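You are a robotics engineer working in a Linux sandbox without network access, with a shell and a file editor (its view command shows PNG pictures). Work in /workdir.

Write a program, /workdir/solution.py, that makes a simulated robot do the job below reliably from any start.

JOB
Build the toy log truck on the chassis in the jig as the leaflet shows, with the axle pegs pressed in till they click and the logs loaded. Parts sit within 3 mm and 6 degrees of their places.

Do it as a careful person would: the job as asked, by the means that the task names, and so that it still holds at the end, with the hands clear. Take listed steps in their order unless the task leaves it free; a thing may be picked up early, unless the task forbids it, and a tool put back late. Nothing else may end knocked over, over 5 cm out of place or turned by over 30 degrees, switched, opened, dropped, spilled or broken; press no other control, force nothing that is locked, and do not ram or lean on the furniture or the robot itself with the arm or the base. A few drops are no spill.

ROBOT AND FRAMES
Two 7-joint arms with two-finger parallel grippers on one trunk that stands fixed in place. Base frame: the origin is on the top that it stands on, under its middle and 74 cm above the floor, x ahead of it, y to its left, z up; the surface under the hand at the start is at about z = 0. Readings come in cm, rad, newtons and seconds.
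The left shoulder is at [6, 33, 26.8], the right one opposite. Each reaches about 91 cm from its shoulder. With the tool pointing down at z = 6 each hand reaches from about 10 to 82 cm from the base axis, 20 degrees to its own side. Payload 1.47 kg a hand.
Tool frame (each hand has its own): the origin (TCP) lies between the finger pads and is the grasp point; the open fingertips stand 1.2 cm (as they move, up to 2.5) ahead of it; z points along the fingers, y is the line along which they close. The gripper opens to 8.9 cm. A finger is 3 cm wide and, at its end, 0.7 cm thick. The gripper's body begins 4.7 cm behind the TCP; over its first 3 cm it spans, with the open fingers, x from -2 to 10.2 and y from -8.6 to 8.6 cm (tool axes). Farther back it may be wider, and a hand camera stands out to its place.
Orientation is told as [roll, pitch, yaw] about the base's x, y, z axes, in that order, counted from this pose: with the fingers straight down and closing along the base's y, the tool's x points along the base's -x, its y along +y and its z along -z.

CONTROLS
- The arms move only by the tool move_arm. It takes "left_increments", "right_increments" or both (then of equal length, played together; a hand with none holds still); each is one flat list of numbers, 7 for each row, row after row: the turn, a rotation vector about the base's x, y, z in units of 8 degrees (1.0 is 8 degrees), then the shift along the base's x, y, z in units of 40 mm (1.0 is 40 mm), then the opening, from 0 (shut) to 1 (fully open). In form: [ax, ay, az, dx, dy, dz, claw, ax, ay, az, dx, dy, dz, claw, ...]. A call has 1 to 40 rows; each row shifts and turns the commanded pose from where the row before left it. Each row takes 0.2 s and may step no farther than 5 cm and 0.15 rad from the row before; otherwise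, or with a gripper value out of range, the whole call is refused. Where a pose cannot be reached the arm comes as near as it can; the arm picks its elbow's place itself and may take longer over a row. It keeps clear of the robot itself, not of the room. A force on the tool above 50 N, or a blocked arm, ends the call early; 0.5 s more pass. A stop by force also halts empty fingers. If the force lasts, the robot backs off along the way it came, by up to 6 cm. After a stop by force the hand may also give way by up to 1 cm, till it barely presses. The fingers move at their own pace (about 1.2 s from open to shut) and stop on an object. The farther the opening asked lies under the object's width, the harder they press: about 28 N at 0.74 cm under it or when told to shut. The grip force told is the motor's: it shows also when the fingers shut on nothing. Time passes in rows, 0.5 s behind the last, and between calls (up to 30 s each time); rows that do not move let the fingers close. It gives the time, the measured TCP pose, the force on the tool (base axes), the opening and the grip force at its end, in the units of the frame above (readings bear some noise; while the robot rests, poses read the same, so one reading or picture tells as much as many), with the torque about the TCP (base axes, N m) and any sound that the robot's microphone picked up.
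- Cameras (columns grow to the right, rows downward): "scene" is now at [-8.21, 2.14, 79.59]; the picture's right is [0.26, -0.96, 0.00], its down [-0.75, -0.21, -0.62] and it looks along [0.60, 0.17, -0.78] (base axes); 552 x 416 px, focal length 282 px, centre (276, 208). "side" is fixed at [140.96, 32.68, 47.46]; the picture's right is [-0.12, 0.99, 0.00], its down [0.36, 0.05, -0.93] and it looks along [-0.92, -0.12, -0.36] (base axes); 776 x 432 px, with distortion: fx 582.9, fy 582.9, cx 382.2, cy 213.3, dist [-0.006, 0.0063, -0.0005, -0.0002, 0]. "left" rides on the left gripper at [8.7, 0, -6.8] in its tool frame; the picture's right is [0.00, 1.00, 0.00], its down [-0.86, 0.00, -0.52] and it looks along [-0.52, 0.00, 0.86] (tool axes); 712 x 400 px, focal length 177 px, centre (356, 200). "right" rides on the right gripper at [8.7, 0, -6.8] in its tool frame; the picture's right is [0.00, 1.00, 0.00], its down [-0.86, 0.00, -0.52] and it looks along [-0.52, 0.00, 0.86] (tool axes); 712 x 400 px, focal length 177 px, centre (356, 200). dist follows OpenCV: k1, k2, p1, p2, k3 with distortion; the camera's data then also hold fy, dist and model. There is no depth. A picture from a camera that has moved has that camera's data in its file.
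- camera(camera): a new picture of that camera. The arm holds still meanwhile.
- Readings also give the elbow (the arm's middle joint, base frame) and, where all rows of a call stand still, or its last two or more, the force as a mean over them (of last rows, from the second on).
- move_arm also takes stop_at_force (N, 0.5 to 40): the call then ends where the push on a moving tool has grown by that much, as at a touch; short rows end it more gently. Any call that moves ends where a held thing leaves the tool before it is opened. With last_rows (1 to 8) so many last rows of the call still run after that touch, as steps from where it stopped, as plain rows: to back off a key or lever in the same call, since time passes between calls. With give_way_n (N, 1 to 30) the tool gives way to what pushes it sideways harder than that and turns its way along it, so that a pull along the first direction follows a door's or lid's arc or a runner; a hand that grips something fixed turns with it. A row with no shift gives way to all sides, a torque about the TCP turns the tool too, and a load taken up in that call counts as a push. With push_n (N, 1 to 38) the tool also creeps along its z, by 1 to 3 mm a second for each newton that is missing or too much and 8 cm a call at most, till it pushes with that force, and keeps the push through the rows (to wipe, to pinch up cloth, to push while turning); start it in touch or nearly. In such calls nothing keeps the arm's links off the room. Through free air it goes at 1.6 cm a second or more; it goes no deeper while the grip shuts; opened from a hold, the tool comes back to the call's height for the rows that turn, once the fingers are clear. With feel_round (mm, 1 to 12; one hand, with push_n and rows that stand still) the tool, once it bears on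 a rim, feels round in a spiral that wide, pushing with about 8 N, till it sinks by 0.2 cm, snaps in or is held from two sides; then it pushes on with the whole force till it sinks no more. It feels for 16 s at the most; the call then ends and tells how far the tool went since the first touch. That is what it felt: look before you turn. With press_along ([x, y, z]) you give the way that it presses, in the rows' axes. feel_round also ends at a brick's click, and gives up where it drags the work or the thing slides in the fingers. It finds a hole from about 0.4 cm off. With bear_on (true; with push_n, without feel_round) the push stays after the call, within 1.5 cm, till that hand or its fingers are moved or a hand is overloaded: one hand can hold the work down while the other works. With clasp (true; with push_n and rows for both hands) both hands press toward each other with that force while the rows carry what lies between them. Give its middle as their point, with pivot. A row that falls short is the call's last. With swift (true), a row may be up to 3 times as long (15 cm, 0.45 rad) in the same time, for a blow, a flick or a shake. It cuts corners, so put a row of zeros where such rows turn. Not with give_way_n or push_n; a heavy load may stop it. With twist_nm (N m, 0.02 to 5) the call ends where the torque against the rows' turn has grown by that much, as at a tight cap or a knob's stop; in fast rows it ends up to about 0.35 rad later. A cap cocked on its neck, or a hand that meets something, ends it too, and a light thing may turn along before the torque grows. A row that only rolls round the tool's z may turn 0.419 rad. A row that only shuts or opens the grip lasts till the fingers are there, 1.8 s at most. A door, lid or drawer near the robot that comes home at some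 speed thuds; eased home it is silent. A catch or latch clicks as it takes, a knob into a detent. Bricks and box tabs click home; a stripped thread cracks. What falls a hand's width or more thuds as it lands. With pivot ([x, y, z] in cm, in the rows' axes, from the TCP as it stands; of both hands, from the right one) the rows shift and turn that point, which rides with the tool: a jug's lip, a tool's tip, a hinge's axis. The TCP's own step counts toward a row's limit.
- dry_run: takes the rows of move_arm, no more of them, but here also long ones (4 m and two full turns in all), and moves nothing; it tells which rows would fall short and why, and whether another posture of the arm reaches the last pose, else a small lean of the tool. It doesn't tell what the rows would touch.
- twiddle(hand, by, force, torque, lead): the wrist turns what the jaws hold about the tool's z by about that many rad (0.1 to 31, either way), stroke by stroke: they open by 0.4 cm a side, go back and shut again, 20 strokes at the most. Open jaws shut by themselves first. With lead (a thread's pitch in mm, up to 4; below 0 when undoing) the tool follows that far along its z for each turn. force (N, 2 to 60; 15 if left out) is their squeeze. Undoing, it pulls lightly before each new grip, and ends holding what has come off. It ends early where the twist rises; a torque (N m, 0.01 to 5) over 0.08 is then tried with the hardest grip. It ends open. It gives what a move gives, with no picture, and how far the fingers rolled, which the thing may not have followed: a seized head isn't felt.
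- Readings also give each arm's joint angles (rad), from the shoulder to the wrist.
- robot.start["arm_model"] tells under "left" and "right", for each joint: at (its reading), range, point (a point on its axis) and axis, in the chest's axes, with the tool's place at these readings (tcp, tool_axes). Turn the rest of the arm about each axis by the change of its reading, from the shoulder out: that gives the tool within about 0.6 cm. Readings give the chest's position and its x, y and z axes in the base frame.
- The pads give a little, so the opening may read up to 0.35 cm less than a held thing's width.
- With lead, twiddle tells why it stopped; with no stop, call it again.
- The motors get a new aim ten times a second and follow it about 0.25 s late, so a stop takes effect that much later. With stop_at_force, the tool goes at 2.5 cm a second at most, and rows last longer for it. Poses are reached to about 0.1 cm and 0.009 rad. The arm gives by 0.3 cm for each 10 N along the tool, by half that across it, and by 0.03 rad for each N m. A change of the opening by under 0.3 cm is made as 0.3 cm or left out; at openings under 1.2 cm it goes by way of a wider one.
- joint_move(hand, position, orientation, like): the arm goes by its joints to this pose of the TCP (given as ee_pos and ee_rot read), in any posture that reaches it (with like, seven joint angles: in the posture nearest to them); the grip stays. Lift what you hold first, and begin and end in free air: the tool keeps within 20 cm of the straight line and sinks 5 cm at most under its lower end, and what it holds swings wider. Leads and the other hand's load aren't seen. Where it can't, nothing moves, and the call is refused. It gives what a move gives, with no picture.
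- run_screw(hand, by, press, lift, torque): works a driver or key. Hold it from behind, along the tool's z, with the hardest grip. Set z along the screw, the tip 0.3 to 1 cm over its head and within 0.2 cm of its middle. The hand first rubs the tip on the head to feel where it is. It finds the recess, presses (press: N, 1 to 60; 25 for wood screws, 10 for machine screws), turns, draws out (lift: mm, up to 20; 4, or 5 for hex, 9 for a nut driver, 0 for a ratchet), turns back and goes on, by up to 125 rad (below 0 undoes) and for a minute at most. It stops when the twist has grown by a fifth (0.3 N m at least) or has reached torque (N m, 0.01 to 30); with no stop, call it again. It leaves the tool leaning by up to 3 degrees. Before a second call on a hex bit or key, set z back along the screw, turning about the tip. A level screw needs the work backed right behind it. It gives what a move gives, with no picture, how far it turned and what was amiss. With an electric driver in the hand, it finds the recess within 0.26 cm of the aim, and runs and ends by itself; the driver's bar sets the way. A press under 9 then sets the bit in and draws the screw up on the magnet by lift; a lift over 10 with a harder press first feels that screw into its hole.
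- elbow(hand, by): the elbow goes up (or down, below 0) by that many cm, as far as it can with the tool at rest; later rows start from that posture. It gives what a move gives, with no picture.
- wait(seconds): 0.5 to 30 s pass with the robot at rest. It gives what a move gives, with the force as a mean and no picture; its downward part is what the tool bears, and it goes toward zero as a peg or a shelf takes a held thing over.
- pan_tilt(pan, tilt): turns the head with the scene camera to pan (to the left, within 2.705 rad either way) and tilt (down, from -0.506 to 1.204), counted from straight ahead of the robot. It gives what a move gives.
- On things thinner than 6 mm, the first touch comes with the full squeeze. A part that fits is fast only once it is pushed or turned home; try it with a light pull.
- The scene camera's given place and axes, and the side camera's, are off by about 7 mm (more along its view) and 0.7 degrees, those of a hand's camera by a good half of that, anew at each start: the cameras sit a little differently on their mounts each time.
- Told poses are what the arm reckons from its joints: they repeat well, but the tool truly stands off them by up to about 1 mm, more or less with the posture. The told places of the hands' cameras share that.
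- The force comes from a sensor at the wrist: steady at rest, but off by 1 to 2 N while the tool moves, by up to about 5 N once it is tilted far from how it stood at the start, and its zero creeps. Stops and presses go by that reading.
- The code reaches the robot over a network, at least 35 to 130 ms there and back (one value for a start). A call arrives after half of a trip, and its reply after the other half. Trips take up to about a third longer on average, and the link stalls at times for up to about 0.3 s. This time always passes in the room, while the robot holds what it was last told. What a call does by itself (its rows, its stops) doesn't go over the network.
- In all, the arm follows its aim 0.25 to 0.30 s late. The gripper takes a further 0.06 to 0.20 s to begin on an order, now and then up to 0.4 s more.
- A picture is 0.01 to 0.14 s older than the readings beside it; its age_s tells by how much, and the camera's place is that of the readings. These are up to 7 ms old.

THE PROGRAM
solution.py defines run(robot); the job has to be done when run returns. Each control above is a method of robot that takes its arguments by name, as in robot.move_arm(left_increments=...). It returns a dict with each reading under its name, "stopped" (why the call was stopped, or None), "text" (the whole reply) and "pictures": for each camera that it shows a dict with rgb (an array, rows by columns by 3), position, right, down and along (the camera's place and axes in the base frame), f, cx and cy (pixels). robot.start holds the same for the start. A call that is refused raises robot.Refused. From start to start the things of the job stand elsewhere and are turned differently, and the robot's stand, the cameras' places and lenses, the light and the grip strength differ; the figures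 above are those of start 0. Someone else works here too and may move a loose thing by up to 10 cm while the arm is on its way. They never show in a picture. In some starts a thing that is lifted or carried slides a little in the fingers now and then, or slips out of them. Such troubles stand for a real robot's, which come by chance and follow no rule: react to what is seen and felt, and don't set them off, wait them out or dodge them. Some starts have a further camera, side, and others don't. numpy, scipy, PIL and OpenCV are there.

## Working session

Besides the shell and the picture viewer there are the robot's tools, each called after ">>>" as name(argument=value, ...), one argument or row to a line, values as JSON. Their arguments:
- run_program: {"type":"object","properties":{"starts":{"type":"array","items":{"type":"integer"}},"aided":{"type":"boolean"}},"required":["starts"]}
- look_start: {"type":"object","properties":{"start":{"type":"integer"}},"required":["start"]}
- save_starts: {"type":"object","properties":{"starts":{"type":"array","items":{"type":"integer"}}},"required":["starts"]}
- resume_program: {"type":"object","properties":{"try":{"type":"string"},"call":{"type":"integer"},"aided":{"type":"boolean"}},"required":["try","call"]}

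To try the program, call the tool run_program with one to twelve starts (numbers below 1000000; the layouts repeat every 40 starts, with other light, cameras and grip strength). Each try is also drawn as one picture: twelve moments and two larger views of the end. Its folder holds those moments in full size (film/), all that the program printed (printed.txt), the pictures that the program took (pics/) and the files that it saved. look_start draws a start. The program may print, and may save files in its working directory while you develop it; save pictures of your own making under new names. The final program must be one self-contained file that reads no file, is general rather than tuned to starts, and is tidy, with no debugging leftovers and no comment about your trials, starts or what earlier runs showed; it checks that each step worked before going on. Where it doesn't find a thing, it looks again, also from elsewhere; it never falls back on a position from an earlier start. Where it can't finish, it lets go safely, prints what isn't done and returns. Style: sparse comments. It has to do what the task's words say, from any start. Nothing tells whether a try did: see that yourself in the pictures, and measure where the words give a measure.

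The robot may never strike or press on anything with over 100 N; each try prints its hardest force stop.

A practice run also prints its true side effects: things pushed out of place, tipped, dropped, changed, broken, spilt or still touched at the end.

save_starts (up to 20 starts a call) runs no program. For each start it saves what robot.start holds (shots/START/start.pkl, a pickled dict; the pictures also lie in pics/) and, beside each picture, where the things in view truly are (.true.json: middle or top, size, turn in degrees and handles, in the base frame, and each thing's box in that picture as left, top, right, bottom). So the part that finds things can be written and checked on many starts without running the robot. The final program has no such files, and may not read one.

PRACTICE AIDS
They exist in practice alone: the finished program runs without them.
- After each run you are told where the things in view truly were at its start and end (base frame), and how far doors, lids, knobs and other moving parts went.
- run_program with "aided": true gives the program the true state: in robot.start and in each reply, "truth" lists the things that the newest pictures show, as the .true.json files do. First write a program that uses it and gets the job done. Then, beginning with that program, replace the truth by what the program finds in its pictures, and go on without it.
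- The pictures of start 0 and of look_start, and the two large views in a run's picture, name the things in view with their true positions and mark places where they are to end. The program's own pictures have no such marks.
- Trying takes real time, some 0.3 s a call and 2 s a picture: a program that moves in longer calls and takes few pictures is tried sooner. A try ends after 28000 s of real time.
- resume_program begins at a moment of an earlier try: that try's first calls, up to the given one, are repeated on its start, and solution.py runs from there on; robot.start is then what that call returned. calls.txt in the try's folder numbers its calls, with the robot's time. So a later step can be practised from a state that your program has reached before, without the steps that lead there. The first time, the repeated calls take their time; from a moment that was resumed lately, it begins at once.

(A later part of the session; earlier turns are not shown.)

```bash
cd /workdir && cat dev/a_geom.py dev/b_model.py dev/c_vision.py
```

```text
import collections
import contextlib
import functools
import itertools

import cv2
import numpy as np
from scipy.ndimage import gaussian_filter
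from scipy.optimize import least_squares
from scipy.spatial.transform import Rotation

X, Y, Z = np.eye(3)
inv = np.linalg.inv
norm = np.linalg.norm


class Setback(Exception):
    """A step went wrong in a way that a new attempt may mend."""


# ---------------------------------------------------------------- poses (4 x 4, cm)

def unit(v):
    v = np.asarray(v, float)
    return v / np.maximum(norm(v, axis=-1, keepdims=True), 1e-12)


def dot(a, b):
    return (a * b).sum(-1)


def square_to(axis, v):
    """The direction of what is left of v across an axis."""
    return unit(v - axis * dot(axis, v)[..., None])


def rot(vector):
    return Rotation.from_rotvec(vector).as_matrix()


def rotvec(matrix):
    return Rotation.from_matrix(matrix[:3, :3]).as_rotvec()


def pose(place=(0, 0, 0), turn=np.eye(3)):
    T = np.eye(4)
    T[:3, :3], T[:3, 3] = turn, place
    return T


def about(axis, degrees):
    return rot(np.radians(degrees) * np.asarray(axis, float))


def apply(T, points):
    return np.asarray(points, float) @ T[:3, :3].T + T[:3, 3]


def shifted(T, by):
    return pose(T[:3, 3] + by, T[:3, :3])


def nudged(T, step):
    return pose(T[:3, 3] + step[:3], rot(step[3:6]) @ T[:3, :3])


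def offset(T, origin):
    return np.r_[T[:3, 3] - origin[:3, 3], rotvec(T[:3, :3] @ origin[:3, :3].T)]


def turn_onto(a, b):
    axis = np.cross(a, b)
    return rot(unit(axis) * np.arctan2(norm(axis), np.dot(a, b)))


def angle(a, b):
    return np.degrees(np.arccos(np.clip(dot(unit(a), unit(b)), -1, 1)))


def heading_of(way):
    return np.degrees(np.arctan2(way[1], way[0]))


def hand_axes(heading, lean=0.0):
    """Tool axes with the camera toward `heading` and the fingers leaning that way by `lean`."""
    return about(Z, heading) @ about(Y, -lean) @ np.diag([1.0, -1.0, -1.0])


# ---------------------------------------------------------------- shapes of the kit

PAINT = {'table': (165, 168, 178), 'floor': (118, 102, 78), 'board': (78, 102, 130), 'jig': (112, 140, 168),
         'chassis': (205, 138, 100), 'hole': (28, 18, 14), 'wheel': (92, 66, 54),
         'peg': (222, 210, 188), 'stake': (182, 76, 56), 'log': (186, 160, 128),
         'cab': (208, 190, 160), 'paper': (245, 245, 242), 'finger': (30, 30, 32), 'hand': (190, 190, 195)}
PAINTS = list(PAINT)


def box(paint, xs, ys, zs):
    low, high = np.sort([xs, ys, zs], axis=1).T
    return [(False, pose((low + high) / 2), (high - low) / 2, PAINTS.index(paint))]


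def turned(paint, outline, at=np.eye(4)):
    """A turned part along z; the outline is a list of (height, radius)."""
    return [(True, at @ pose(Z * (z0 + z1) / 2), np.array([r0, r1, (z1 - z0) / 2]), PAINTS.index(paint))
            for (z0, r0), (z1, r1) in zip(outline, outline[1:]) if z1 > z0]


def spot(paint, radius, place, facing):
    return turned(paint, [(-0.01, radius), (0.01, radius)], along(place, facing))


def along(place, axis):
    axis = unit(axis)
    return pose(place, turn_onto(Z, axis) if axis[2] > -0.999 else about(X, 180))


def placed(shape, T):
    return [(round_, T @ own, size, paint) for round_, own, size, paint in shape]


def cradle(x, y):
    shape = []
    for s in SIDES:
        shape += box('jig', (x + s * 1.4, x + s * 2.15), (y - 0.7, y + 0.7), (BOARD, 1.82))
        shape += box('jig', (x - 1.2, x + 1.2), (y + s * 0.75, y + s * 1.2), (BOARD, 1.87))
    return shape


def chassis():
    shape = box('chassis', (-10.5, 10.5), (-3.8, 3.8), (3.0, DECK))
    shape += box('chassis', (-10.0, 0.0), (-0.14, 0.14), (DECK, DECK + 0.68))
    for x in (4.2, 8.2):
        shape += turned('peg', [(DECK, 0.33), (6.38, 0.33), (6.55, 0.18)], pose((x, 0, 0)))
    for x, s in itertools.product((-9, -1), SIDES):
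        shape += spot('hole', 0.395, (x, 3 * s, DECK), Z)
    return shape


def landmarks():
    shape = chassis() + box('board', (-19.5, 14.47), (-34.97, 34.97), (0, BOARD))
    return shape + box('jig', (-7.0, 1.5), (-32.48, -23.98), (BOARD, 2.7))


def fittings():
    shape = []
    for s in SIDES:
        shape += box('jig', (-3.2, 3.2), (3.82 * s, 4.36 * s), (BOARD, 3.55))
        shape += box('jig', (10.52 * s, 11.4 * s), (-2.0, 2.0), (BOARD, 3.55))
        for x in (6.5, 11.5):
            shape += box('jig', (x - 0.85, x + 0.85), (15.8 * s, 18.6 * s), (BOARD, 3.18))
        for x, y in ((AXLES[0], 4.6), (AXLES[1], 4.6), (-8, 18), (0, 18)):
            shape += cradle(x, y * s)
    return shape


def cab_shape():
    shape = box('cab', (-3.9, 3.9), (-2.5, 2.5), (0, 2.6)) + box('cab', (-3.9, 0.3), (-2.5, 2.5), (2.6, 5.8))
    for s in SIDES:
        shape += spot('hole', 1.09, (-1.8, 2.5 * s, 4.0), Y) + spot('stake', 0.52, (3.9, 1.4 * s, 1.5), X)
    return shape


# The jig's frame: origin on the bench under the chassis's middle, x toward the cab's end.
BOARD, DECK, AXLE, BENCH_EDGE = 1.4, 5.2, 3.9, 21.4
SIDES, AXLES = (-1, 1), (-6.2, 6.6)
LANDMARKS, FITTINGS = landmarks(), fittings()
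JIG = LANDMARKS + FITTINGS

# Round parts have their axis along z; a peg's and a stake's origin is at its shoulder.
SHAPES = {
    'wheel': turned('wheel', [(-0.7, 2.29), (-0.5, 2.49), (0.5, 2.49), (0.7, 2.29)])
    + spot('hole', 0.37, 0.7 * Z, Z) + spot('hole', 0.37, -0.7 * Z, Z),
    'peg': turned('peg', [(-3.4, 0.18), (-3.23, 0.335), (0, 0.335), (0, 0.73), (0.87, 0.73), (1.1, 0.5)]),
    'stake': turned('stake', [(-1.1, 0.18), (-0.93, 0.335), (0, 0.335), (0, 0.59), (4.03, 0.59), (4.3, 0.4)]),
    'log': turned('log', [(-5.7, 0.97), (-5.57, 1.09), (5.57, 1.09), (5.7, 0.97)]),
    'cab': cab_shape()}
BULK = {'wheel': 0.8, 'peg': 0.4, 'stake': 0.45, 'log': 0.8, 'cab': 1.5}
PLAY = {'wheel': 0.3, 'peg': 0.3, 'stake': 0.3, 'log': 0.5, 'cab': 0.3}
HOLDERS = {
    'wheel': [along((x, 18 * s, AXLE), s * Y) for s in SIDES for x in (-8, 0)],
    'peg': [along((x, 19 * s, 3.21), s * Y) for s in SIDES for x in (6.5, 11.5)],
    'stake': [pose((x, y, 2.7)) for y in (-25.5, -31) for x in (0, -5.5)],
    'log': [along((x, y, 2.5), X) for x, y in ((-6.95, 25.4), (-6.95, 30.9), (7.52, 28.4))]}
STEPS = ([('wheel', along((AXLES[axle], 4.6 * s, AXLE), s * Y)) for axle, s in ((1, -1), (1, 1), (0, 1), (0, -1))]
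         + [('peg', along((x, 5.35 * s, AXLE), s * Y)) for s in SIDES for x in AXLES]
         + [('cab', pose((6.2, 0, DECK)))]
         + [('stake', pose((x, 3 * s, DECK))) for s in SIDES[::-1] for x in (-1, -9)]
         + [('log', along((-5, y, z), X)) for y, z in ((-1.27, 6.3), (1.27, 6.3), (0, 8.1))])


def near(kind, a, b, distance, degrees):
    """Whether two poses of a part agree so closely, apart from turns that don't show."""
    tilt = np.degrees(norm(offset(a, b)[3:])) if kind == 'cab' else angle(a[:3, 2], b[:3, 2])
    if kind in ('wheel', 'log'):
        tilt = min(tilt, 180 - tilt)
    return norm((a - b)[:3, 3]) < distance and tilt < degrees


def in_holder(kind, T):
    return any(near(kind, T, holder, 0.4, 5) for holder in HOLDERS.get(kind, []))


def finger_reach(width):
    """How far the fingertips stand ahead of the TCP at this opening."""
    return np.sqrt(5.5 ** 2 - (width / 2 - 0.9) ** 2) - 3.0


def gripper(width):
    tip = finger_reach(width)
    shape = box('hand', (-2.0, 2.0), (-4.5, 4.5), (-7.7, -4.7))
    for s in SIDES:
        for wide, inner, outer, back, front in ((1.5, 0, 0.7, 4.2, 0), (1.5, 0.7, 1.3, 4.2, 2.0),
                                                (1.7, 0.3, 2.0, 5.5, 3.7), (1.7, 1.0, 3.4, 7.0, 5.2),
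                                                (1.7, 2.0, 4.2, 10.5, 6.6)):
            shape += box('finger', (-wide, wide), s * (width / 2 + np.array([inner, outer])),
                         (tip - back, tip - front))
    return shape


WRIST = (box('hand', (-3.8, 3.8), (-5.2, 5.2), (-15, -7.7)) + box('hand', (-4.5, 4.5), (-4.5, 4.5), (-29, -15))
         + box('hand', (6.0, 10.2), (-2.3, 2.3), (-10, -5.2)))


# ---------------------------------------------------------------- seeing

WASHED_OUT = 235


def tone(rgb):
    """Log colour in which light and shade count for less than hue."""
    r, g, b = np.moveaxis(np.log(np.maximum(rgb, 0) + 10.0), -1, 0)
    return np.stack([(r + g + b) / 4, r - b, 1.5 * (g - (r + b) / 2)], -1)


class View:
    def __init__(self, picture):
        axes = np.column_stack([picture['right'], picture['down'], picture['along']])
        self.eye = pose(picture['position'], Rotation.from_matrix(axes).as_matrix())
        self.rgb = np.ascontiguousarray(picture['rgb'], np.float32)
        self.f = np.array([picture['f'], picture.get('fy', picture['f'])], float)
        self.centre = np.array([picture['cx'], picture['cy']], float) - 0.5
        self.size, self.white = np.array(self.rgb.shape[1::-1]), 255.0

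    def project(self, points):
        local = (points - self.eye[:3, 3]) @ self.eye[:3, :3]
        depth = local[..., 2]
        return local[..., :2] / np.maximum(depth, 0.1)[..., None] * self.f + self.centre, depth

    def rays(self, pixels):
        flat = (pixels - self.centre) / self.f
        return np.concatenate([flat, np.ones_like(flat[..., :1])], -1) @ self.eye[:3, :3].T

    def shows(self, pixels, depth, margin=2):
        return (depth > 1) & (pixels > margin).all(-1) & (pixels < self.size - 1 - margin).all(-1)

    def sample(self, pixels, image=None):
        pixels = pixels.astype(np.float32)
        return cv2.remap(self.rgb if image is None else image, pixels[..., 0], pixels[..., 1],
                         cv2.INTER_LINEAR, borderMode=cv2.BORDER_REPLICATE)


def hit_box(o, d, size):
    d = np.where(np.abs(d) < 1e-9, 1e-9, d)
    near, far = -o / d - size / np.abs(d), -o / d + size / np.abs(d)
    t = near.max(1)
    return np.where((t < far.min(1)) & (t > 0), t, np.inf), -np.eye(3)[near.argmax(1)] * np.sign(d)


def hit_cone(o, d, size):
    r0, r1, half = size
    slope = (r1 - r0) / (2 * half)
    r = (r0 + r1) / 2 + slope * o[2]
    a = d[:, 0] ** 2 + d[:, 1] ** 2 - (slope * d[:, 2]) ** 2
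    b = d[:, :2] @ o[:2] - r * slope * d[:, 2]
    root = b * b - a * (o[:2] @ o[:2] - r * r)
    t = (-b - np.sqrt(np.abs(root))) / np.where(np.abs(a) < 1e-12, 1e-12, a)
    p = o + t[:, None] * d
    t = np.where((root > 0) & (np.abs(p[:, 2]) <= half) & (t > 0), t, np.inf)
    normal = unit(np.column_stack([unit(p[:, :2]), np.full(len(p), -slope)]))
    if abs(o[2]) > half:
        end = np.sign(o[2])
        cap = (end * half - o[2]) / np.where(np.abs(d[:, 2]) < 1e-9, 1e-9, d[:, 2])
        on = (cap > 0) & (norm(o[:2] + cap[:, None] * d[:, :2], axis=1) <= (r1 if end > 0 else r0))
        t[on], normal[on] = cap[on], end * Z
    return t, normal


def cast(solids, origin, rays):
    """Depth, paint and surface normal of the first thing that each ray meets."""
    depth = np.where(rays[:, 2] < -1e-3, -origin[2] / np.minimum(rays[:, 2], -1e-3), 1e4)
    paint, normal = (origin[0] + depth * rays[:, 0] > BENCH_EDGE).astype(int), np.tile(Z, (len(rays), 1))
    ways = unit(rays)
    for round_, T, size, own in solids:
        to = T[:3, 3] - origin
        near = np.flatnonzero(to @ to - (ways @ to) ** 2 < size @ size)
        if len(near):
            t, n = (hit_cone if round_ else hit_box)(-to @ T[:3, :3], rays[near] @ T[:3, :3], size)
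            first = t < depth[near]
            near = near[first]
            depth[near], paint[near], normal[near] = t[first], own, n[first] @ T[:3, :3].T
    return depth, paint, normal


def looks(paint, normal, white=255.0):
    """The colours of lit surfaces, in a picture that shows nothing brighter than `white`."""
    return np.minimum(np.array(list(PAINT.values()), float)[paint] * (0.68 + 0.32 * normal[..., 2:]), white)


def white_level(view):
    """The brightest colour, on the scale of the paints, that a view's exposure can show."""
    pixels, depth = view.project(np.array([list(itertools.product(range(-16, 12, 2), range(-32, 33, 2), [BOARD]))]))
    return 255 * PAINT['board'][1] / np.median(view.sample(pixels)[view.shows(pixels, depth), 1])


def outlines(solids, view, spacing):
    """Points and tangents along the edges and silhouettes of some solids."""
    points, tangents = [], []
    for round_, T, size, _ in solids:
        eye = (view.eye[:3, 3] - T[:3, 3]) @ T[:3, :3]
        step = spacing * max(norm(eye), 8.0) / view.f[0]
        lines, own, ways = [], [], []
        if round_:
            r0, r1, half = size
            for r, z in ((r0, -half), (r1, half))[int(half < 0.02):]:
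                a = np.linspace(0, 2 * np.pi, max(10, int(2 * np.pi * r / step)), endpoint=False)
                own.append(np.column_stack([r * np.cos(a), r * np.sin(a), np.full(len(a), z)]))
                ways.append(np.column_stack([-np.sin(a), np.cos(a), 0 * a]))
            ratio = ((r0 + r1) / 2 + (r1 - r0) / (2 * half) * eye[2]) / max(norm(eye[:2]), 1e-6)
            if abs(ratio) < 1 and half > 0.02:
                for a in np.arctan2(eye[1], eye[0]) + np.arccos(ratio) * np.array(SIDES):
                    out = np.array([np.cos(a), np.sin(a), 0])
                    lines.append((r0 * out - half * Z, r1 * out + half * Z))
        else:
            for k, a, b in itertools.product(range(3), SIDES, SIDES):
                corner = np.roll([1.0, a, b], k) * size
                if (eye * np.sign(corner) > size)[np.arange(3) != k].any():
                    lines.append((corner - 2 * size[k] * np.eye(3)[k], corner))
        for a, b in lines:
            n = max(1, int(norm(b - a) / step))
            own.append(a + np.outer((np.arange(n) + 0.5) / n, b - a))
            ways.append(np.tile(unit(b - a), (n, 1)))
        if own:
            points.append(apply(T, np.vstack(own)))
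            tangents.append(np.vstack(ways) @ T[:3, :3].T)
    return np.vstack(points), np.vstack(tangents)


class Edges:
    """The edges of `solids` that a view should show, and where its picture has them.

    Of a `shaded` thing only the outline counts.
    """

    def __init__(self, view, solids, others, reach, spacing=2.5, shaded=False):
        points, tangents = outlines(solids, view, spacing)
        pixels, depth = view.project(points)
        way = view.project(points + 0.01 * tangents)[0] - pixels
        keep = view.shows(pixels, depth) & (norm(way, axis=1) * depth > 0.002 * view.f[0])
        points, pixels, depth = points[keep], pixels[keep], depth[keep]
        across = unit(way[keep])[:, ::-1] * (1, -1)
        rays = view.rays(np.vstack([pixels + s * across for s in (-1.3, 1.3, -0.1, 0.1, -3.0, 3.0)]))
        far, paint, normal = (a.reshape(6, len(points), *a.shape[1:])
                              for a in cast(solids + others, view.eye[:3, 3], rays))
        colours = looks(paint, normal, view.white)
        near, close, wide = tone(colours[1::2]) - tone(colours[::2])
        keep = (norm(near, axis=1) > 0.13) & (far[2:4].min(0) > depth - 0.15)
        keep &= ((unit(near) * unit(close)).sum(1) > 0.7) & (norm(close, axis=1) > 0.5 * norm(near, axis=1))
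        keep &= (paint < PAINTS.index('finger')).all(0)
        if keep.any():
            line = pixels[:, None] + np.linspace(-reach, reach, 5)[:, None] * across[:, None]
            keep &= view.sample(line).min((1, 2)) < WASHED_OUT
        contrasts = [near]
        if shaded:
            keep &= paint[0] != paint[1]
            light = np.where(far[:2] < far[1::-1], 0.25, 1.0)[..., None]
            contrasts.append(tone(light[1] * colours[1]) - tone(light[0] * colours[0]))
        self.view, self.points, self.pixels, self.across = view, points[keep], pixels[keep], across[keep]
        self.shift = self.weight = np.zeros(0)
        if keep.any():
            self.search(np.array(contrasts)[:, keep, None], reach)
            self.weight *= np.where((unit(near) * unit(wide)).sum(1)[keep] > 0.7, 1.0, 0.4)

    def search(self, contrasts, reach):
        steps = np.arange(-2 * reach - 6, 2 * reach + 7) / 2
        line = self.pixels[:, None] + steps[:, None] * self.across[:, None]
        side = self.across[:, None, ::-1] * (0.8, -0.8)
        colour = sum(self.view.sample(line + s * side) for s in (-1, 0, 1)) / 3
        tones = tone(colour)
        rise = tones[:, 4:] - tones[:, :-4]
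        match = (rise * unit(contrasts)).sum(-1)
        match *= np.clip(match / (norm(rise, axis=-1) + 1e-6), 0, 1)
        match = (match / np.maximum(norm(contrasts, axis=-1), norm(contrasts[0], axis=-1) / 2)).max(0)[:, 4:-4]
        score = np.tanh(match) * np.exp(-0.5 * (steps[6:-6] / (0.9 * reach + 0.5)) ** 2)
        rows, best = np.arange(len(score))[:, None], score.argmax(1)[:, None]
        self.weight = np.clip((match[rows, best][:, 0] - 0.15) / 0.35, 0, 1)
        at = best + 6
        for _ in range(2):
            part = colour[rows, at + np.arange(-4, 5)]
            slope = (np.diff(part, axis=1) * unit(part[:, -2] - part[:, 1])[:, None]).sum(-1)
            slope = np.maximum(slope - 0.3 * slope.max(1, keepdims=True), 0) + 1e-6
            middle = at[:, 0] + slope @ (np.arange(8) - 3.5) / slope.sum(1)
            at = np.clip(np.round(middle).astype(int), 4, len(steps) - 5)[:, None]
        self.shift = steps[0] + middle / 2

    def terms(self, motion, centre):
        """Residuals (px) after moving the points by `motion`, and their slopes by shift and turn."""
        points = apply(motion, self.points)
        pixels, depth = self.view.project(points)
        residual = self.shift - ((pixels - self.pixels) * self.across).sum(1)
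        pull = np.column_stack([self.across * self.view.f, -((pixels - self.view.centre) * self.across).sum(1)])
        pull = pull / np.maximum(depth, 0.1)[:, None] @ self.view.eye[:3, :3].T
        return residual, np.hstack([pull, np.cross(points - centre, pull)])


def belief(shift, turn, axes=np.eye(3)):
    """Information matrix for spreads of shift (cm) and turn (degrees) along some axes."""
    spread = np.r_[np.ones(3) * shift, np.radians(np.ones(3) * turn)]
    both = np.kron(np.eye(2), axes[:3, :3])
    return both @ np.diag(spread ** -2.0) @ both.T


def fit(shape, T, scenes, prior, reaches=(4, 2, 1.5), spacing=2.5, shaded=False, guess=None):
    """Pose of a shape in (view, other solids) pairs, and the share of its edges found there."""
    expected, T = T, T if guess is None else guess
    support = 0.0
    for reach in reaches:
        start = T
        found = [Edges(view, placed(shape, T), others, reach, spacing, shaded) for view, others in scenes]
        weight = np.concatenate([e.weight for e in found])
        if len(weight) < 6:
            return T, 0.0
        for scale in np.geomspace(reach, max(0.4, reach / 4), 5):
            residual, slopes = map(np.concatenate, zip(*[e.terms(T @ inv(start), T[:3, 3]) for e in found]))
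            w = weight / (1 + (residual / scale) ** 2) ** 2 * 1.5 / max(1.0, scale) ** 2
            T = nudged(T, np.linalg.solve(slopes.T * w @ slopes + prior,
                                          slopes.T @ (w * residual) - prior @ offset(T, expected)))
        support = np.mean(np.minimum(1, 2.5 * weight) * np.exp(-(residual / 1.2) ** 4))
    return T, support
```

```bash
cd /workdir && cat dev/d_find.py dev/e_arm.py dev/f_plan.py
```

```text
def rough_jig(pictures):
    """The jig's pose in the base frame to a centimetre or two, from the colours on the bench."""
    xs, ys = np.meshgrid(np.arange(-30.0, 140), np.arange(-100.0, 110), indexing='ij')
    total, count = np.zeros(xs.shape), np.zeros(xs.shape)
    for view in map(View, pictures):
        pixels, depth = view.project(np.dstack([xs, ys, np.full(xs.shape, 3.0)]))
        colour = view.sample(pixels, cv2.GaussianBlur(view.rgb, None, 0.8))
        seen = view.shows(pixels, depth) & (colour.max(-1) > 45)
        light, warmth, _ = np.moveaxis(tone(colour), -1, 0)
        grey = np.median(warmth[seen & (light >= np.percentile(light[seen], 75))])
        total += np.clip(warmth - grey, -0.6, 0.6) * seen
        count += seen
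    bench = (total / np.maximum(count, 1)).astype(np.float32)
    plan = np.zeros((91, 91, 2), np.float32)
    for (x0, x1), (y0, y1), warmth in (((-23, 17), (-38, 38), 0), ((-19, 14), (-35, 35), -0.35),
                                       ((-10, 10), (-4, 4), 0.7), ((-12, -2), (25, 31), 0.1),
                                       ((2, 13), (27, 29), 0.2)):
        plan[45 + x0:46 + x1, 45 + y0:46 + y1] = warmth, 1
    best = (-1.0, None)
    for yaw in range(0, 360, 3):
        warmth, mask = cv2.split(cv2.warpAffine(plan, cv2.getRotationMatrix2D((45, 45), yaw, 1), (91, 91)))
        board, warmth = np.minimum(warmth, 0), warmth - mask * warmth.sum() / mask.sum()
        mean, square, match, blue = (cv2.matchTemplate(a, b, cv2.TM_CCORR) for a, b in (
            (bench, mask), (bench ** 2, mask), (bench, warmth), (np.clip(bench / -0.25, 0, 1), board / board.sum())))
        match *= blue / np.sqrt(np.maximum(square - mean ** 2 / mask.sum(), 0.005 * mask.sum())) / norm(warmth)
        i, j = np.unravel_index(match.argmax(), match.shape)
        if match[i, j] > best[0]:
            best = match[i, j], pose((xs[i + 45, 0], ys[0, j + 45], 0), about(Z, yaw))
    if best[0] < 0.08:
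        raise Setback('the board is not in sight')
    return best[1]



class Evidence:
    """For each pixel of a view, how much more it looks like a kind of part than like what should be there."""

    def __init__(self, view, solids, kind):
        size, eye = view.size // 2, view.eye[:3, 3]
        rays = view.rays(2 * np.dstack(np.meshgrid(*map(np.arange, size))).reshape(-1, 2) + 0.5)
        depth, paint, normal = cast(solids, eye, rays)
        expected = tone(looks(paint, normal, view.white))
        tint = tone(cv2.resize(view.rgb, tuple(size), interpolation=cv2.INTER_AREA)).reshape(-1, 3) - expected
        by_board = (np.abs(eye + depth[:, None] * rays - (-2.5, 0, 0)) < (35, 40, 10)).all(1)
        tints = {name: np.median(tint[own], axis=0) for name in ('table', 'floor', 'board', 'chassis')
                 for own in [by_board & (paint == PAINTS.index(name))] if own.sum() > 200}
        usual = np.median(list(tints.values()) or [np.zeros(3)], axis=0)
        expected += np.array([tints.get(name, usual) for name in PAINTS])[paint]
        depth[paint >= PAINTS.index('finger')] = 0
        expected, depth = (cv2.resize(a.reshape(*size[::-1], -1).astype(np.float32), tuple(view.size),
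                                      interpolation=cv2.INTER_NEAREST) for a in (expected, depth))
        tones = tone(view.rgb)

        def unlike(colours):
            light, warmth, green = np.moveaxis(tones - np.array(colours, np.float32), -1, 0)
            return ((light / np.where(light < 0, 0.55, 0.3)) ** 2 + (warmth / 0.13) ** 2 + (green / 0.12) ** 2).min(0)
        behind = unlike([np.roll(expected, by, axis=(0, 1)) for by in ((0, 0), (0, 2), (0, -2), (2, 0), (-2, 0))])
        colour = tone(np.minimum(0.85 * np.array(PAINT[kind]), view.white)) + usual
        own = unlike([[[colour + (0, warmer, 0)]] for warmer in (-0.08, 0.08, 0.24)])
        self.view, self.depth = view, depth
        self.image = (np.tanh((np.minimum(behind, 9) - own) / 3) * (depth > 0)).astype(np.float32)

    def votes(self, points, image=None):
        """From -1 to 1 for each point, and whether the view can show it."""
        pixels, depth = self.view.project(points)
        shown = self.view.shows(pixels, depth) & (self.view.sample(pixels, self.depth) > depth - 0.4)
        return self.view.sample(pixels, self.image if image is None else image) * shown, shown


def likely_places(evidence, kind, xs, ys, count):
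    """Places where the views agree on a blot of the part's colour and size, the best first."""
    step = BULK[kind] / 2 + 0.15
    grid = np.stack(np.meshgrid(np.arange(*xs, step), np.arange(*ys, step), np.arange(BULK[kind], 9, step),
                                indexing='ij'), -1).reshape(len(np.arange(*xs, step)), -1, 3)
    total, views = 0, 0
    for e in evidence:
        blur = BULK[kind] * e.view.f[0] / e.view.eye[2, 3]
        marks = np.maximum(e.image, 0)
        blots = gaussian_filter(marks, 0.6 * blur) - gaussian_filter(marks, 4 * blur)
        votes, shown = e.votes(grid, blots)
        total, views = total + np.sqrt(np.maximum(votes, 0)), views + shown
    field, grid = (total / (views + 1) - 0.012 * grid[..., 2]).ravel(), grid.reshape(-1, 3)
    places = []
    while len(places) < count and field.max() > 0.22:
        places.append(grid[field.argmax()])
        field[norm(grid - places[-1], axis=1) < 2 + 3 * BULK[kind]] = 0
    return places


@functools.lru_cache(None)
def skin(kind):
    """Points spread evenly over a part, with their normals, and its middle."""
    corners = part_points(kind)
    middle, dice = (corners.min(0) + corners.max(0)) / 2, np.random.default_rng(0)
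    shape, radius = placed(SHAPES[kind], pose(1000 * Z - middle)), norm(corners - middle, axis=1).max()
    found = []
    for way in unit(dice.normal(size=(150, 3))):
        rays = unit(dice.uniform(-radius, radius, (60, 3)) - 200 * way)
        depth, paint, normal = cast(shape, 1000 * Z + 200 * way, rays)
        found.append(np.hstack([200 * way + depth[:, None] * rays, normal])[paint == PAINTS.index(kind)])
    found = dice.permutation(np.vstack(found))[:300]
    return found[:, :3], found[:, 3:], middle


def attitudes(kind):
    if kind == 'cab':
        faces = [np.eye(3)] + [about(axis, a) for axis, a in ((X, 90), (X, -90), (Y, 90), (Y, -90), (X, 180))]
    else:
        faces = [about(Y, tilt) for tilt in (0, 30, 60, 90, 90, 120, 180)]
    return np.array([about(Z, yaw) @ face for face in faces for yaw in range(0, 360, 15)])


def cover(evidence, kind, poses):
    """The mean evidence within a part's outlines, for each of some poses."""
    points, normals, middle = skin(kind)
    turns = poses[:, :3, :3].transpose(0, 2, 1)
    at, facing = poses[:, None, :3, 3] + (points + middle) @ turns, normals @ turns
    return 2 * np.mean([e.votes(at)[0] * np.abs((facing * unit(at - e.view.eye[:3, 3])).sum(-1))
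                        for e in evidence], axis=(0, 2))


def likely_poses(evidence, kind, place, room):
    """Resting poses near a place in which a part would explain the most, the best first."""
    points, _, middle = skin(kind)

    def score(poses):
        at = poses[:, None, :3, 3] + points[:100] @ poses[:, :3, :3].transpose(0, 2, 1)
        lowest = room.gaps(at.reshape(-1, 3), 1.5).reshape(len(at), -1).min(1)
        return cover(evidence, kind, poses @ pose(-middle)) - 0.15 * np.maximum(np.abs(lowest) - 0.15, 0)

    poses, dice = np.array([pose(place, turn) for turn in attitudes(kind)]), np.random.default_rng(0)
    scores = score(poses)
    for round_, spread in enumerate(np.geomspace(1.2, 0.15, 130)):
        if round_ in (35, 70):
            poses, scores = (a[np.argsort(-scores)[:len(a) * 6 // 10]] for a in (poses, scores))
        moved = poses.copy()
        moved[:, :3, 3] += dice.normal(0, 0.8 * spread, (len(poses), 3))
        moved[:, :3, :3] = rot(dice.normal(0, 0.2 * spread * (round_ > 15), (len(poses), 3))) @ poses[:, :3, :3]
        new = score(moved)
        poses[new > scores], scores = moved[new > scores], np.maximum(new, scores)
    found = []
    for T in poses[np.argsort(-scores)[:(scores > 0).sum()]] @ pose(-middle):
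        if not any(near(kind, T, other, 0.8, 12) for other in found):
            found.append(T)
    return found



# ---------------------------------------------------------------- the arm

DOWN = np.diag([-1.0, 1.0, -1.0])
FULL_WIDTH = 8.88


class Arm:
    """One arm. Its poses are given in `frame`, which is the jig's once that is known."""

    def __init__(self, robot, hand):
        start, model = robot.start, robot.start['arm_model'][hand]
        joints = np.array(model['point'])
        wrist = np.array(model['tool_axes']) @ (model['tcp'] - joints[5])
        self.robot, self.hand, self.frame = robot, hand, np.eye(4)
        self.shoulder = start['chest position'] + joints[1] @ np.array(start['chest axes'])
        self.side = np.sign(self.shoulder[1])
        self.upper, self.fore = norm(joints[3] - joints[1]), norm(joints[5] - joints[3])
        self.kink = np.radians(angle(model['axis'][4], joints[3] - joints[5]))
        self.crank, self.length = norm(wrist[:2]), wrist[2]
        self.longest, self.dead_ends = 0.985, []
        self.read(start)
        self.aim, self.opening = self.told, FULL_WIDTH
        self.camera = inv(self.told) @ View(start['pictures'][hand]).eye

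    def read(self, reply):
        def own(name):
            return reply[f'{self.hand}_{name}']
        self.told = pose(own('ee_pos'), Rotation.from_euler('xyz', own('ee_rot')).as_matrix() @ DOWN)
        self.force = np.array(own('force')) @ self.frame[:3, :3]
        self.width, self.squeeze, self.joints = own('width'), own('grasp_force'), own('joint angles')
        self.clicked = any(sound in str(reply.get('heard')) for sound in ('snap', 'click'))
        fell_short = any('out of reach' in name for name in reply)
        if fell_short and self.strain(self.pose)[0] > 0.96:
            self.longest = min(self.longest, self.strain(self.pose)[0] - 0.005)
        elif fell_short:
            self.dead_ends.append(self.pose)
        self.stopped = reply['stopped'] or fell_short
        if self.stopped:
            self.aim = self.told

    @property
    def pose(self):
        return inv(self.frame) @ self.told

    @property
    def target(self):
        return inv(self.frame) @ self.aim

    def from_shoulder(self, place):
        return place - apply(inv(self.frame), self.shoulder)

    def posture(self, place, axis):
        """With the elbow up: the arm's stretch, the wrist's bend, and the tool's x when the wrist isn't twisted."""
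        to = self.from_shoulder(place - self.length * axis)
        level = unit(to * (1, 1, 0))
        reach = norm(to - self.crank * square_to(axis, to), axis=-1)
        ahead = unit(to - self.crank * square_to(axis, level))
        up = square_to(ahead, Z)
        cosine = (self.fore ** 2 + reach ** 2 - self.upper ** 2) / (2 * self.fore * reach)
        dip = self.kink + np.arccos(np.clip(cosine, -1, 1))
        forearm = ahead * np.cos(dip)[..., None] - up * np.sin(dip)[..., None]
        bend = np.arctan2(-dot(axis, up), dot(axis, ahead)) - dip + 0.3 * np.abs(dot(axis, np.cross(up, ahead)))
        return reach / (self.upper + self.fore), bend, square_to(axis, forearm + 0.25 * level)

    def strain(self, T):
        stretch, bend, straight = self.posture(T[..., :3, 3], T[..., :3, 2])
        return stretch, bend, np.arctan2(-dot(straight, T[..., :3, 1]), dot(straight, T[..., :3, 0]))

    def cramped(self, T):
        """Whether the hand or the wrist is so near the shoulder, or behind it, that the arm may meet itself."""
        ends = np.array([self.from_shoulder(T[..., :3, 3] - back * T[..., :3, 2]) for back in (0, self.length)])
        return ((norm(ends[..., :2], axis=-1) < 22) | (ends @ self.frame[0, :3] < 0)).any(0)

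    def within_reach(self, T):
        """The pose, drawn toward the shoulder as far as is needed to leave the arm some slack."""
        inward = -0.5 * unit(self.from_shoulder(T[:3, 3]) * (1, 1, 0))
        for _ in range(30):
            if self.strain(T)[0] < self.longest - 0.012:
                break
            T = shifted(T, inward)
        return T

    def raised(self, T, height):
        return self.within_reach(shifted(T, Z * max(height - T[2, 3], 0)))

    def crooked(self, by):
        """Whether the upper arm has rolled by so much, or the wrist has turned over."""
        return abs(self.joints[2]) > by or abs(self.joints[4]) > 2 or self.joints[5] < 0

    def between(self, a, b):
        """Poses from a to b along which the wrist keeps off its end stops."""
        first, last = self.strain(a)[2], self.strain(b)[2]
        turn = abs(last - first) + np.radians(angle(a[:3, 2], b[:3, 2]))
        count = int(max(norm(b[:3, 3] - a[:3, 3]) / 3.8, turn / 0.13)) + 1
        path = []
        for s in np.arange(1, count + 1) / count:
            place, axis = a[:3, 3] + s * (b - a)[:3, 3], unit(a[:3, 2] + s * (b - a)[:3, 2])
            x = rot(axis * (first + s * (last - first))) @ self.posture(place, axis)[2]
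            path.append(pose(place, np.column_stack([x, np.cross(axis, x), axis])))
        return path

    def rows(self, path, pace):
        rows, here = [], self.aim
        for T in path:
            step = offset(self.frame @ T, here)
            if rows and norm(step) < 1e-3:
                continue
            count = int(max(norm(step[:3]) / pace, norm(step[3:]) / min(0.145, pace / 8))) + 1
            rows += [[*step[3:] / count / np.radians(8), *step[:3] / count / 4, self.opening / FULL_WIDTH]] * count
            here = self.frame @ T
        return np.array(rows), here

    def play(self, rows, **options):
        for first in range(0, len(rows), 40):
            increments = {f'{self.hand}_increments': np.ravel(rows[first:first + 40]).tolist()}
            self.read(self.robot.move_arm(**increments, **options))
            if self.stopped:
                return False
        return True

    def move(self, path, pace=4.0, touch=None):
        """Follows the poses; tells whether it got to the end without a stop."""
        rows, self.aim = self.rows(path, pace)
        return self.play(rows, **({'stop_at_force': touch} if touch else {}))

    def grip(self, opening):
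        self.opening = float(np.clip(opening, 0, FULL_WIDTH))
        self.play(np.array([[0, 0, 0, 0, 0, 0, self.opening / FULL_WIDTH]]))

    def settle(self, T, within, turns=2):
        """Moves the aim till the measured place is that of T, within so much along each axis."""
        for _ in range(turns):
            error = offset(T, self.pose)[:3]
            if (np.abs(error) < within).all():
                break
            self.move([shifted(self.target, np.clip(0.8 * error, -0.3, 0.3))])

    def park(self):
        """Goes up and out to its own side."""
        up = self.raised(self.target, 38)
        place = apply(inv(self.frame), [*self.shoulder[:2] + (26, 14 * self.side), 40])
        self.move([up, pose(place, up[:3, :3])])

    def swing(self, T, wrist=None):
        """Goes by the joints to a pose, with the elbow up and the last three joints near `wrist`."""
        aim = self.frame @ T
        x, y, _ = aim[:3, 3] - self.length * aim[:3, 2] - self.shoulder
        turn = Rotation.from_matrix(aim[:3, :3] @ DOWN).as_euler('xyz')
        like = np.r_[-self.side * np.arctan2(y, x), 0, 0, 1.5, wrist or (0, 1.5, -self.side * self.strain(T)[2])]
        reply = self.robot.joint_move(hand=self.hand, position=aim[:3, 3].tolist(), orientation=turn.tolist(),
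                                      like=like.tolist())
        self.aim = aim
        self.read(reply)


# ---------------------------------------------------------------- planning

# Where a part may be pinched: point, closing direction, width, and how little that is liked.
PINCHES = {'wheel': [((0, 0, 0), Y, 4.98, 0), ((1.7, 0, 0), Z, 1.4, 7)],
           'peg': [((0, 0, 0.45), Y, 1.46, 0), ((0, 0, -1.7), Y, 0.67, 5), ((0, 0, -1.15), Z, 4.5, 7)],
           'stake': [((0, 0, 3.1), Y, 1.18, 0), ((0, 0, 2.0), Y, 1.18, 1), ((0, 0, 0.8), Y, 1.18, 4),
                     ((0, 0, 1.6), Z, 5.4, 7)],
           'log': [((0, 0, s), Y, 2.18, abs(s) + 0.5 * s * s * (abs(s) > 2)) for s in (0, -1.5, 1.5, -3.2, 3.2)],
           'cab': [((-1.3, 0, 3.2), Y, 5.0, 0), ((-1.8, 0, 4.4), Y, 5.0, 0.5), ((1.5, 0, 1.5), Y, 5.0, 1.5),
                   ((-1.8, 0, 4.3), X, 4.2, 0.7), ((0, 0, 1.4), X, 7.8, 3),
                   ((-3.0, 0, 4.6), Y, 5.0, 3), ((-0.6, 0, 4.6), Y, 5.0, 2), ((2.9, 0, 1.7), Y, 5.0, 4),
                   ((-1.8, 1.5, 4.7), X, 4.2, 2.5), ((-1.8, -1.5, 4.7), X, 4.2, 2.5)]}
ROOM_TO_TAKE, ROOM_TO_TURN, ROOM_TO_LEAVE, LEAST_ROOM = 1.6, 3.8, 0.8, 0.6


def surface(solids, spacing):
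    points = []
    for round_, T, size, _ in solids:
        def spread(half):
            return np.linspace(-half, half, int(2 * half / spacing) + 2)
        if round_:
            turns = np.linspace(0, 2 * np.pi, int(7 * size[:2].max() / spacing) + 6, endpoint=False)
            own = [(r * np.cos(a), r * np.sin(a), z) for z in spread(size[2]) for a in turns
                   for r in [np.interp(z, (-size[2], size[2]), size[:2])]]
        else:
            own = np.array(list(itertools.product(*map(spread, size))))
            own = own[(np.abs(own) > size - 1e-6).any(1)]
        points.append(apply(T, own))
    return np.vstack(points)


@functools.lru_cache(None)
def hand_points(width):
    """Groups of points on the hand, fingertips first, each with the room that it needs."""
    shape = gripper(width)
    tips = [s for s in shape if s[2][0] < 1.6]
    return [(surface(tips, 0.45), 0.08), (surface([s for s in shape if s[2][0] > 1.6], 1.1), 0.4),
            (surface(WRIST, 1.8), 1.0)]


@functools.lru_cache(None)
def part_points(kind):
    return surface(SHAPES[kind], 0.8)


class Room:
    """Solids to keep clear of."""

    def __init__(self, solids):
        self.round = np.array([s[0] for s in solids])
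        self.turn, self.centre = np.array([s[1][:3, :3] for s in solids]), np.array([s[1][:3, 3] for s in solids])
        self.size = np.array([[*[size[:2].max()] * 2, size[2]] if round_ else size for round_, _, size, _ in solids])
        self.span = (np.abs(self.turn) @ self.size[..., None])[..., 0]

    def gaps(self, points, limit=2.5, bench=True):
        near = ((self.centre + self.span + limit > points.min(0))
                & (self.centre - self.span - limit < points.max(0))).all(1)
        gaps = np.minimum(points[:, 2], limit) if bench else np.full(len(points), float(limit))
        for round_, turn, centre, size in zip(self.round[near], self.turn[near], self.centre[near], self.size[near]):
            x, y, z = np.abs(turn.T @ (points - centre).T)
            out = (np.hypot(x, y) - size[0], z - size[2]) if round_ else (x - size[0], y - size[1], z - size[2])
            gaps = np.minimum(gaps, np.sqrt(sum(np.maximum(o, 0) ** 2 for o in out)) + np.minimum(np.max(out, 0), 0))
        return gaps

    def spare(self, groups, path, enough=0.3):
        """The least room left over when groups of points go through some poses."""
        least = enough
        for points, need in groups:
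            for T in path:
                least = min(least, self.gaps(apply(T, points), need + enough).min() - need)
                if least < 0:
                    return least
        return least


@functools.lru_cache(None)
def grips(kind):
    """Tool poses in the part's frame, with their widths, pinched points and costs."""
    found, deepest = [], 0.9 if kind == 'log' else 1.15
    for (point, closing, width, cost), pitch, side, across, depth in itertools.product(
            PINCHES[kind], range(0, 360 if kind == 'cab' else 181, 15), SIDES,
            (0, -0.6, 0.6, -0.95, 0.95, -1.2, 1.2), (0.35, 0.45, 0.75, deepest)):
        if closing[2] and pitch or depth < 0.4 and width > 0.8 and not closing[2]:
            continue
        y, z = side * closing, -X if closing[2] else about(closing, pitch) @ -Z
        x = np.cross(y, z)
        G = pose(point - across * x - (finger_reach(width) - depth) * z, np.column_stack([x, y, z]))
        shallow = 15 * (deepest - depth) if kind == 'log' else 2 * (deepest - depth) ** 2
        found.append((G, width, point, cost + across ** 2 + shallow))
    return tuple(map(np.array, zip(*found)))


def alike(kind, T):
    """Poses in which a part looks as it does at T."""
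    if kind == 'cab':
        return [T]
    axis = T[:3, 2]
    x = square_to(axis, Z if abs(axis[2]) < 0.9 else X)
    T = pose(T[:3, 3], np.column_stack([x, np.cross(axis, x), axis]))
    flips = (0, 180) if kind in ('wheel', 'log') else (0,)
    return [T @ pose(turn=about(X, flip) @ about(Z, roll)) for flip in flips for roll in range(0, 360, 15)]


def way_out(tool):
    """Upward, between the planes of the finger pads."""
    return square_to(tool[:3, 1], Z)


def awkwardness(arm, tools):
    stretch, bend, twist = arm.strain(tools)
    lean = np.degrees(np.arccos(np.clip(-tools[..., 2, 2], -1, 1)))
    roll = np.degrees(np.arcsin(np.abs(tools[..., 2, 1]).clip(0, 1)))
    strains = (lean / 30, roll / 25, np.abs(twist) / 2, (stretch - 0.9) / 0.04, (0.32 - stretch) / 0.06,
               (0.4 - bend) / 0.2)
    possible = (lean < 68) & (roll < 40) & (np.abs(twist) < 2.7) & (bend > 0)
    possible &= (stretch > 0.215) & (stretch < arm.longest)
    for T in arm.dead_ends:
        possible &= norm((tools - T)[..., :3, :] / (0.25, 0.25, 0.25, 4), axis=(-2, -1)) > 1
    return np.where(possible, sum(np.maximum(s, 0) ** 2 for s in strains), np.inf)


class Station:
    """The tool poses that the grips lead to at the poses where a part is taken or left."""

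    def __init__(self, arm, kind, options, held, widths, solids, room, lying=None):
        self.kind, self.held, self.widths, self.room, self.lying = kind, held, widths, room, lying
        self.poses, extra = map(np.array, zip(*[(S, cost) for T, cost in options for S in alike(kind, T)]))
        self.others = Room(solids)
        self.cost = np.full((len(held), len(self.poses)), np.inf, np.float32)
        self.checked = np.zeros(self.cost.shape, bool)
        corners = [np.column_stack([np.full(len(held), x), side * (widths / 2 + 0.7), finger_reach(widths)])
                   for x, side in itertools.product((-1.5, 1.5), SIDES)]
        for batch in np.array_split(np.arange(len(self.poses)), len(self.poses) // 50 + 1):
            g, k = np.nonzero(held[:, :3, 2] @ self.poses[batch, 2, :3].T < -0.35)
            k = batch[k]
            for corner in corners:
                if len(g):
                    tips = np.einsum('nij,nj->ni', held[:, :3, :3], corner) + held[:, :3, 3]
                    tips = np.einsum('nij,nj->ni', self.poses[k, :3, :3], tips[g]) + self.poses[k, :3, 3]
                    clear = self.others.gaps(tips, 0.1) > 0.08
                    g, k = g[clear], k[clear]
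            self.cost[g, k] = awkwardness(arm, self.poses[k] @ held[g]) + extra[k]

    def check(self, g, k):
        tool, width = self.poses[k] @ self.held[g], self.widths[g]
        wide = hand_points(min(width + self.room, FULL_WIDTH))
        path = [shifted(tool, s * way_out(tool)) for s in (0, 0.8, 2, 4)]
        spare = self.others.spare(hand_points(width)[:1], path[:1])
        if spare >= 0:
            spare = min(spare, self.others.spare(wide, path))
        own = placed(SHAPES[self.kind], self.poses[k] if self.lying is None else self.lying)
        if spare >= 0 and len(self.held) > 1 and Room(own).spare(wide, path[:3], 0.0) < 0:
            spare = -1
        self.checked[g, k] = True
        self.cost[g, k] += np.inf if spare < 0 else 5 * (0.3 - spare)


def cheapest(stations, costs, patience=2500, limit=np.inf):
    """The least cost of a grip that is clear at all stations, that grip, and the pose chosen at each."""
    total = costs + sum(s.cost.min(1) for s in stations)
    for _ in range(patience):
        g = total.argmin()
        if total[g] >= limit:
            break
        chosen = [s.cost[g].argmin() for s in stations]
        open_ = [(s, k) for s, k in zip(stations, chosen) if not s.checked[g, k]]
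        if not open_:
            return total[g], g, chosen
        open_[-1][0].check(g, open_[-1][1])
        total[g] = costs[g] + sum(s.cost[g].min() for s in stations)
    return None
```

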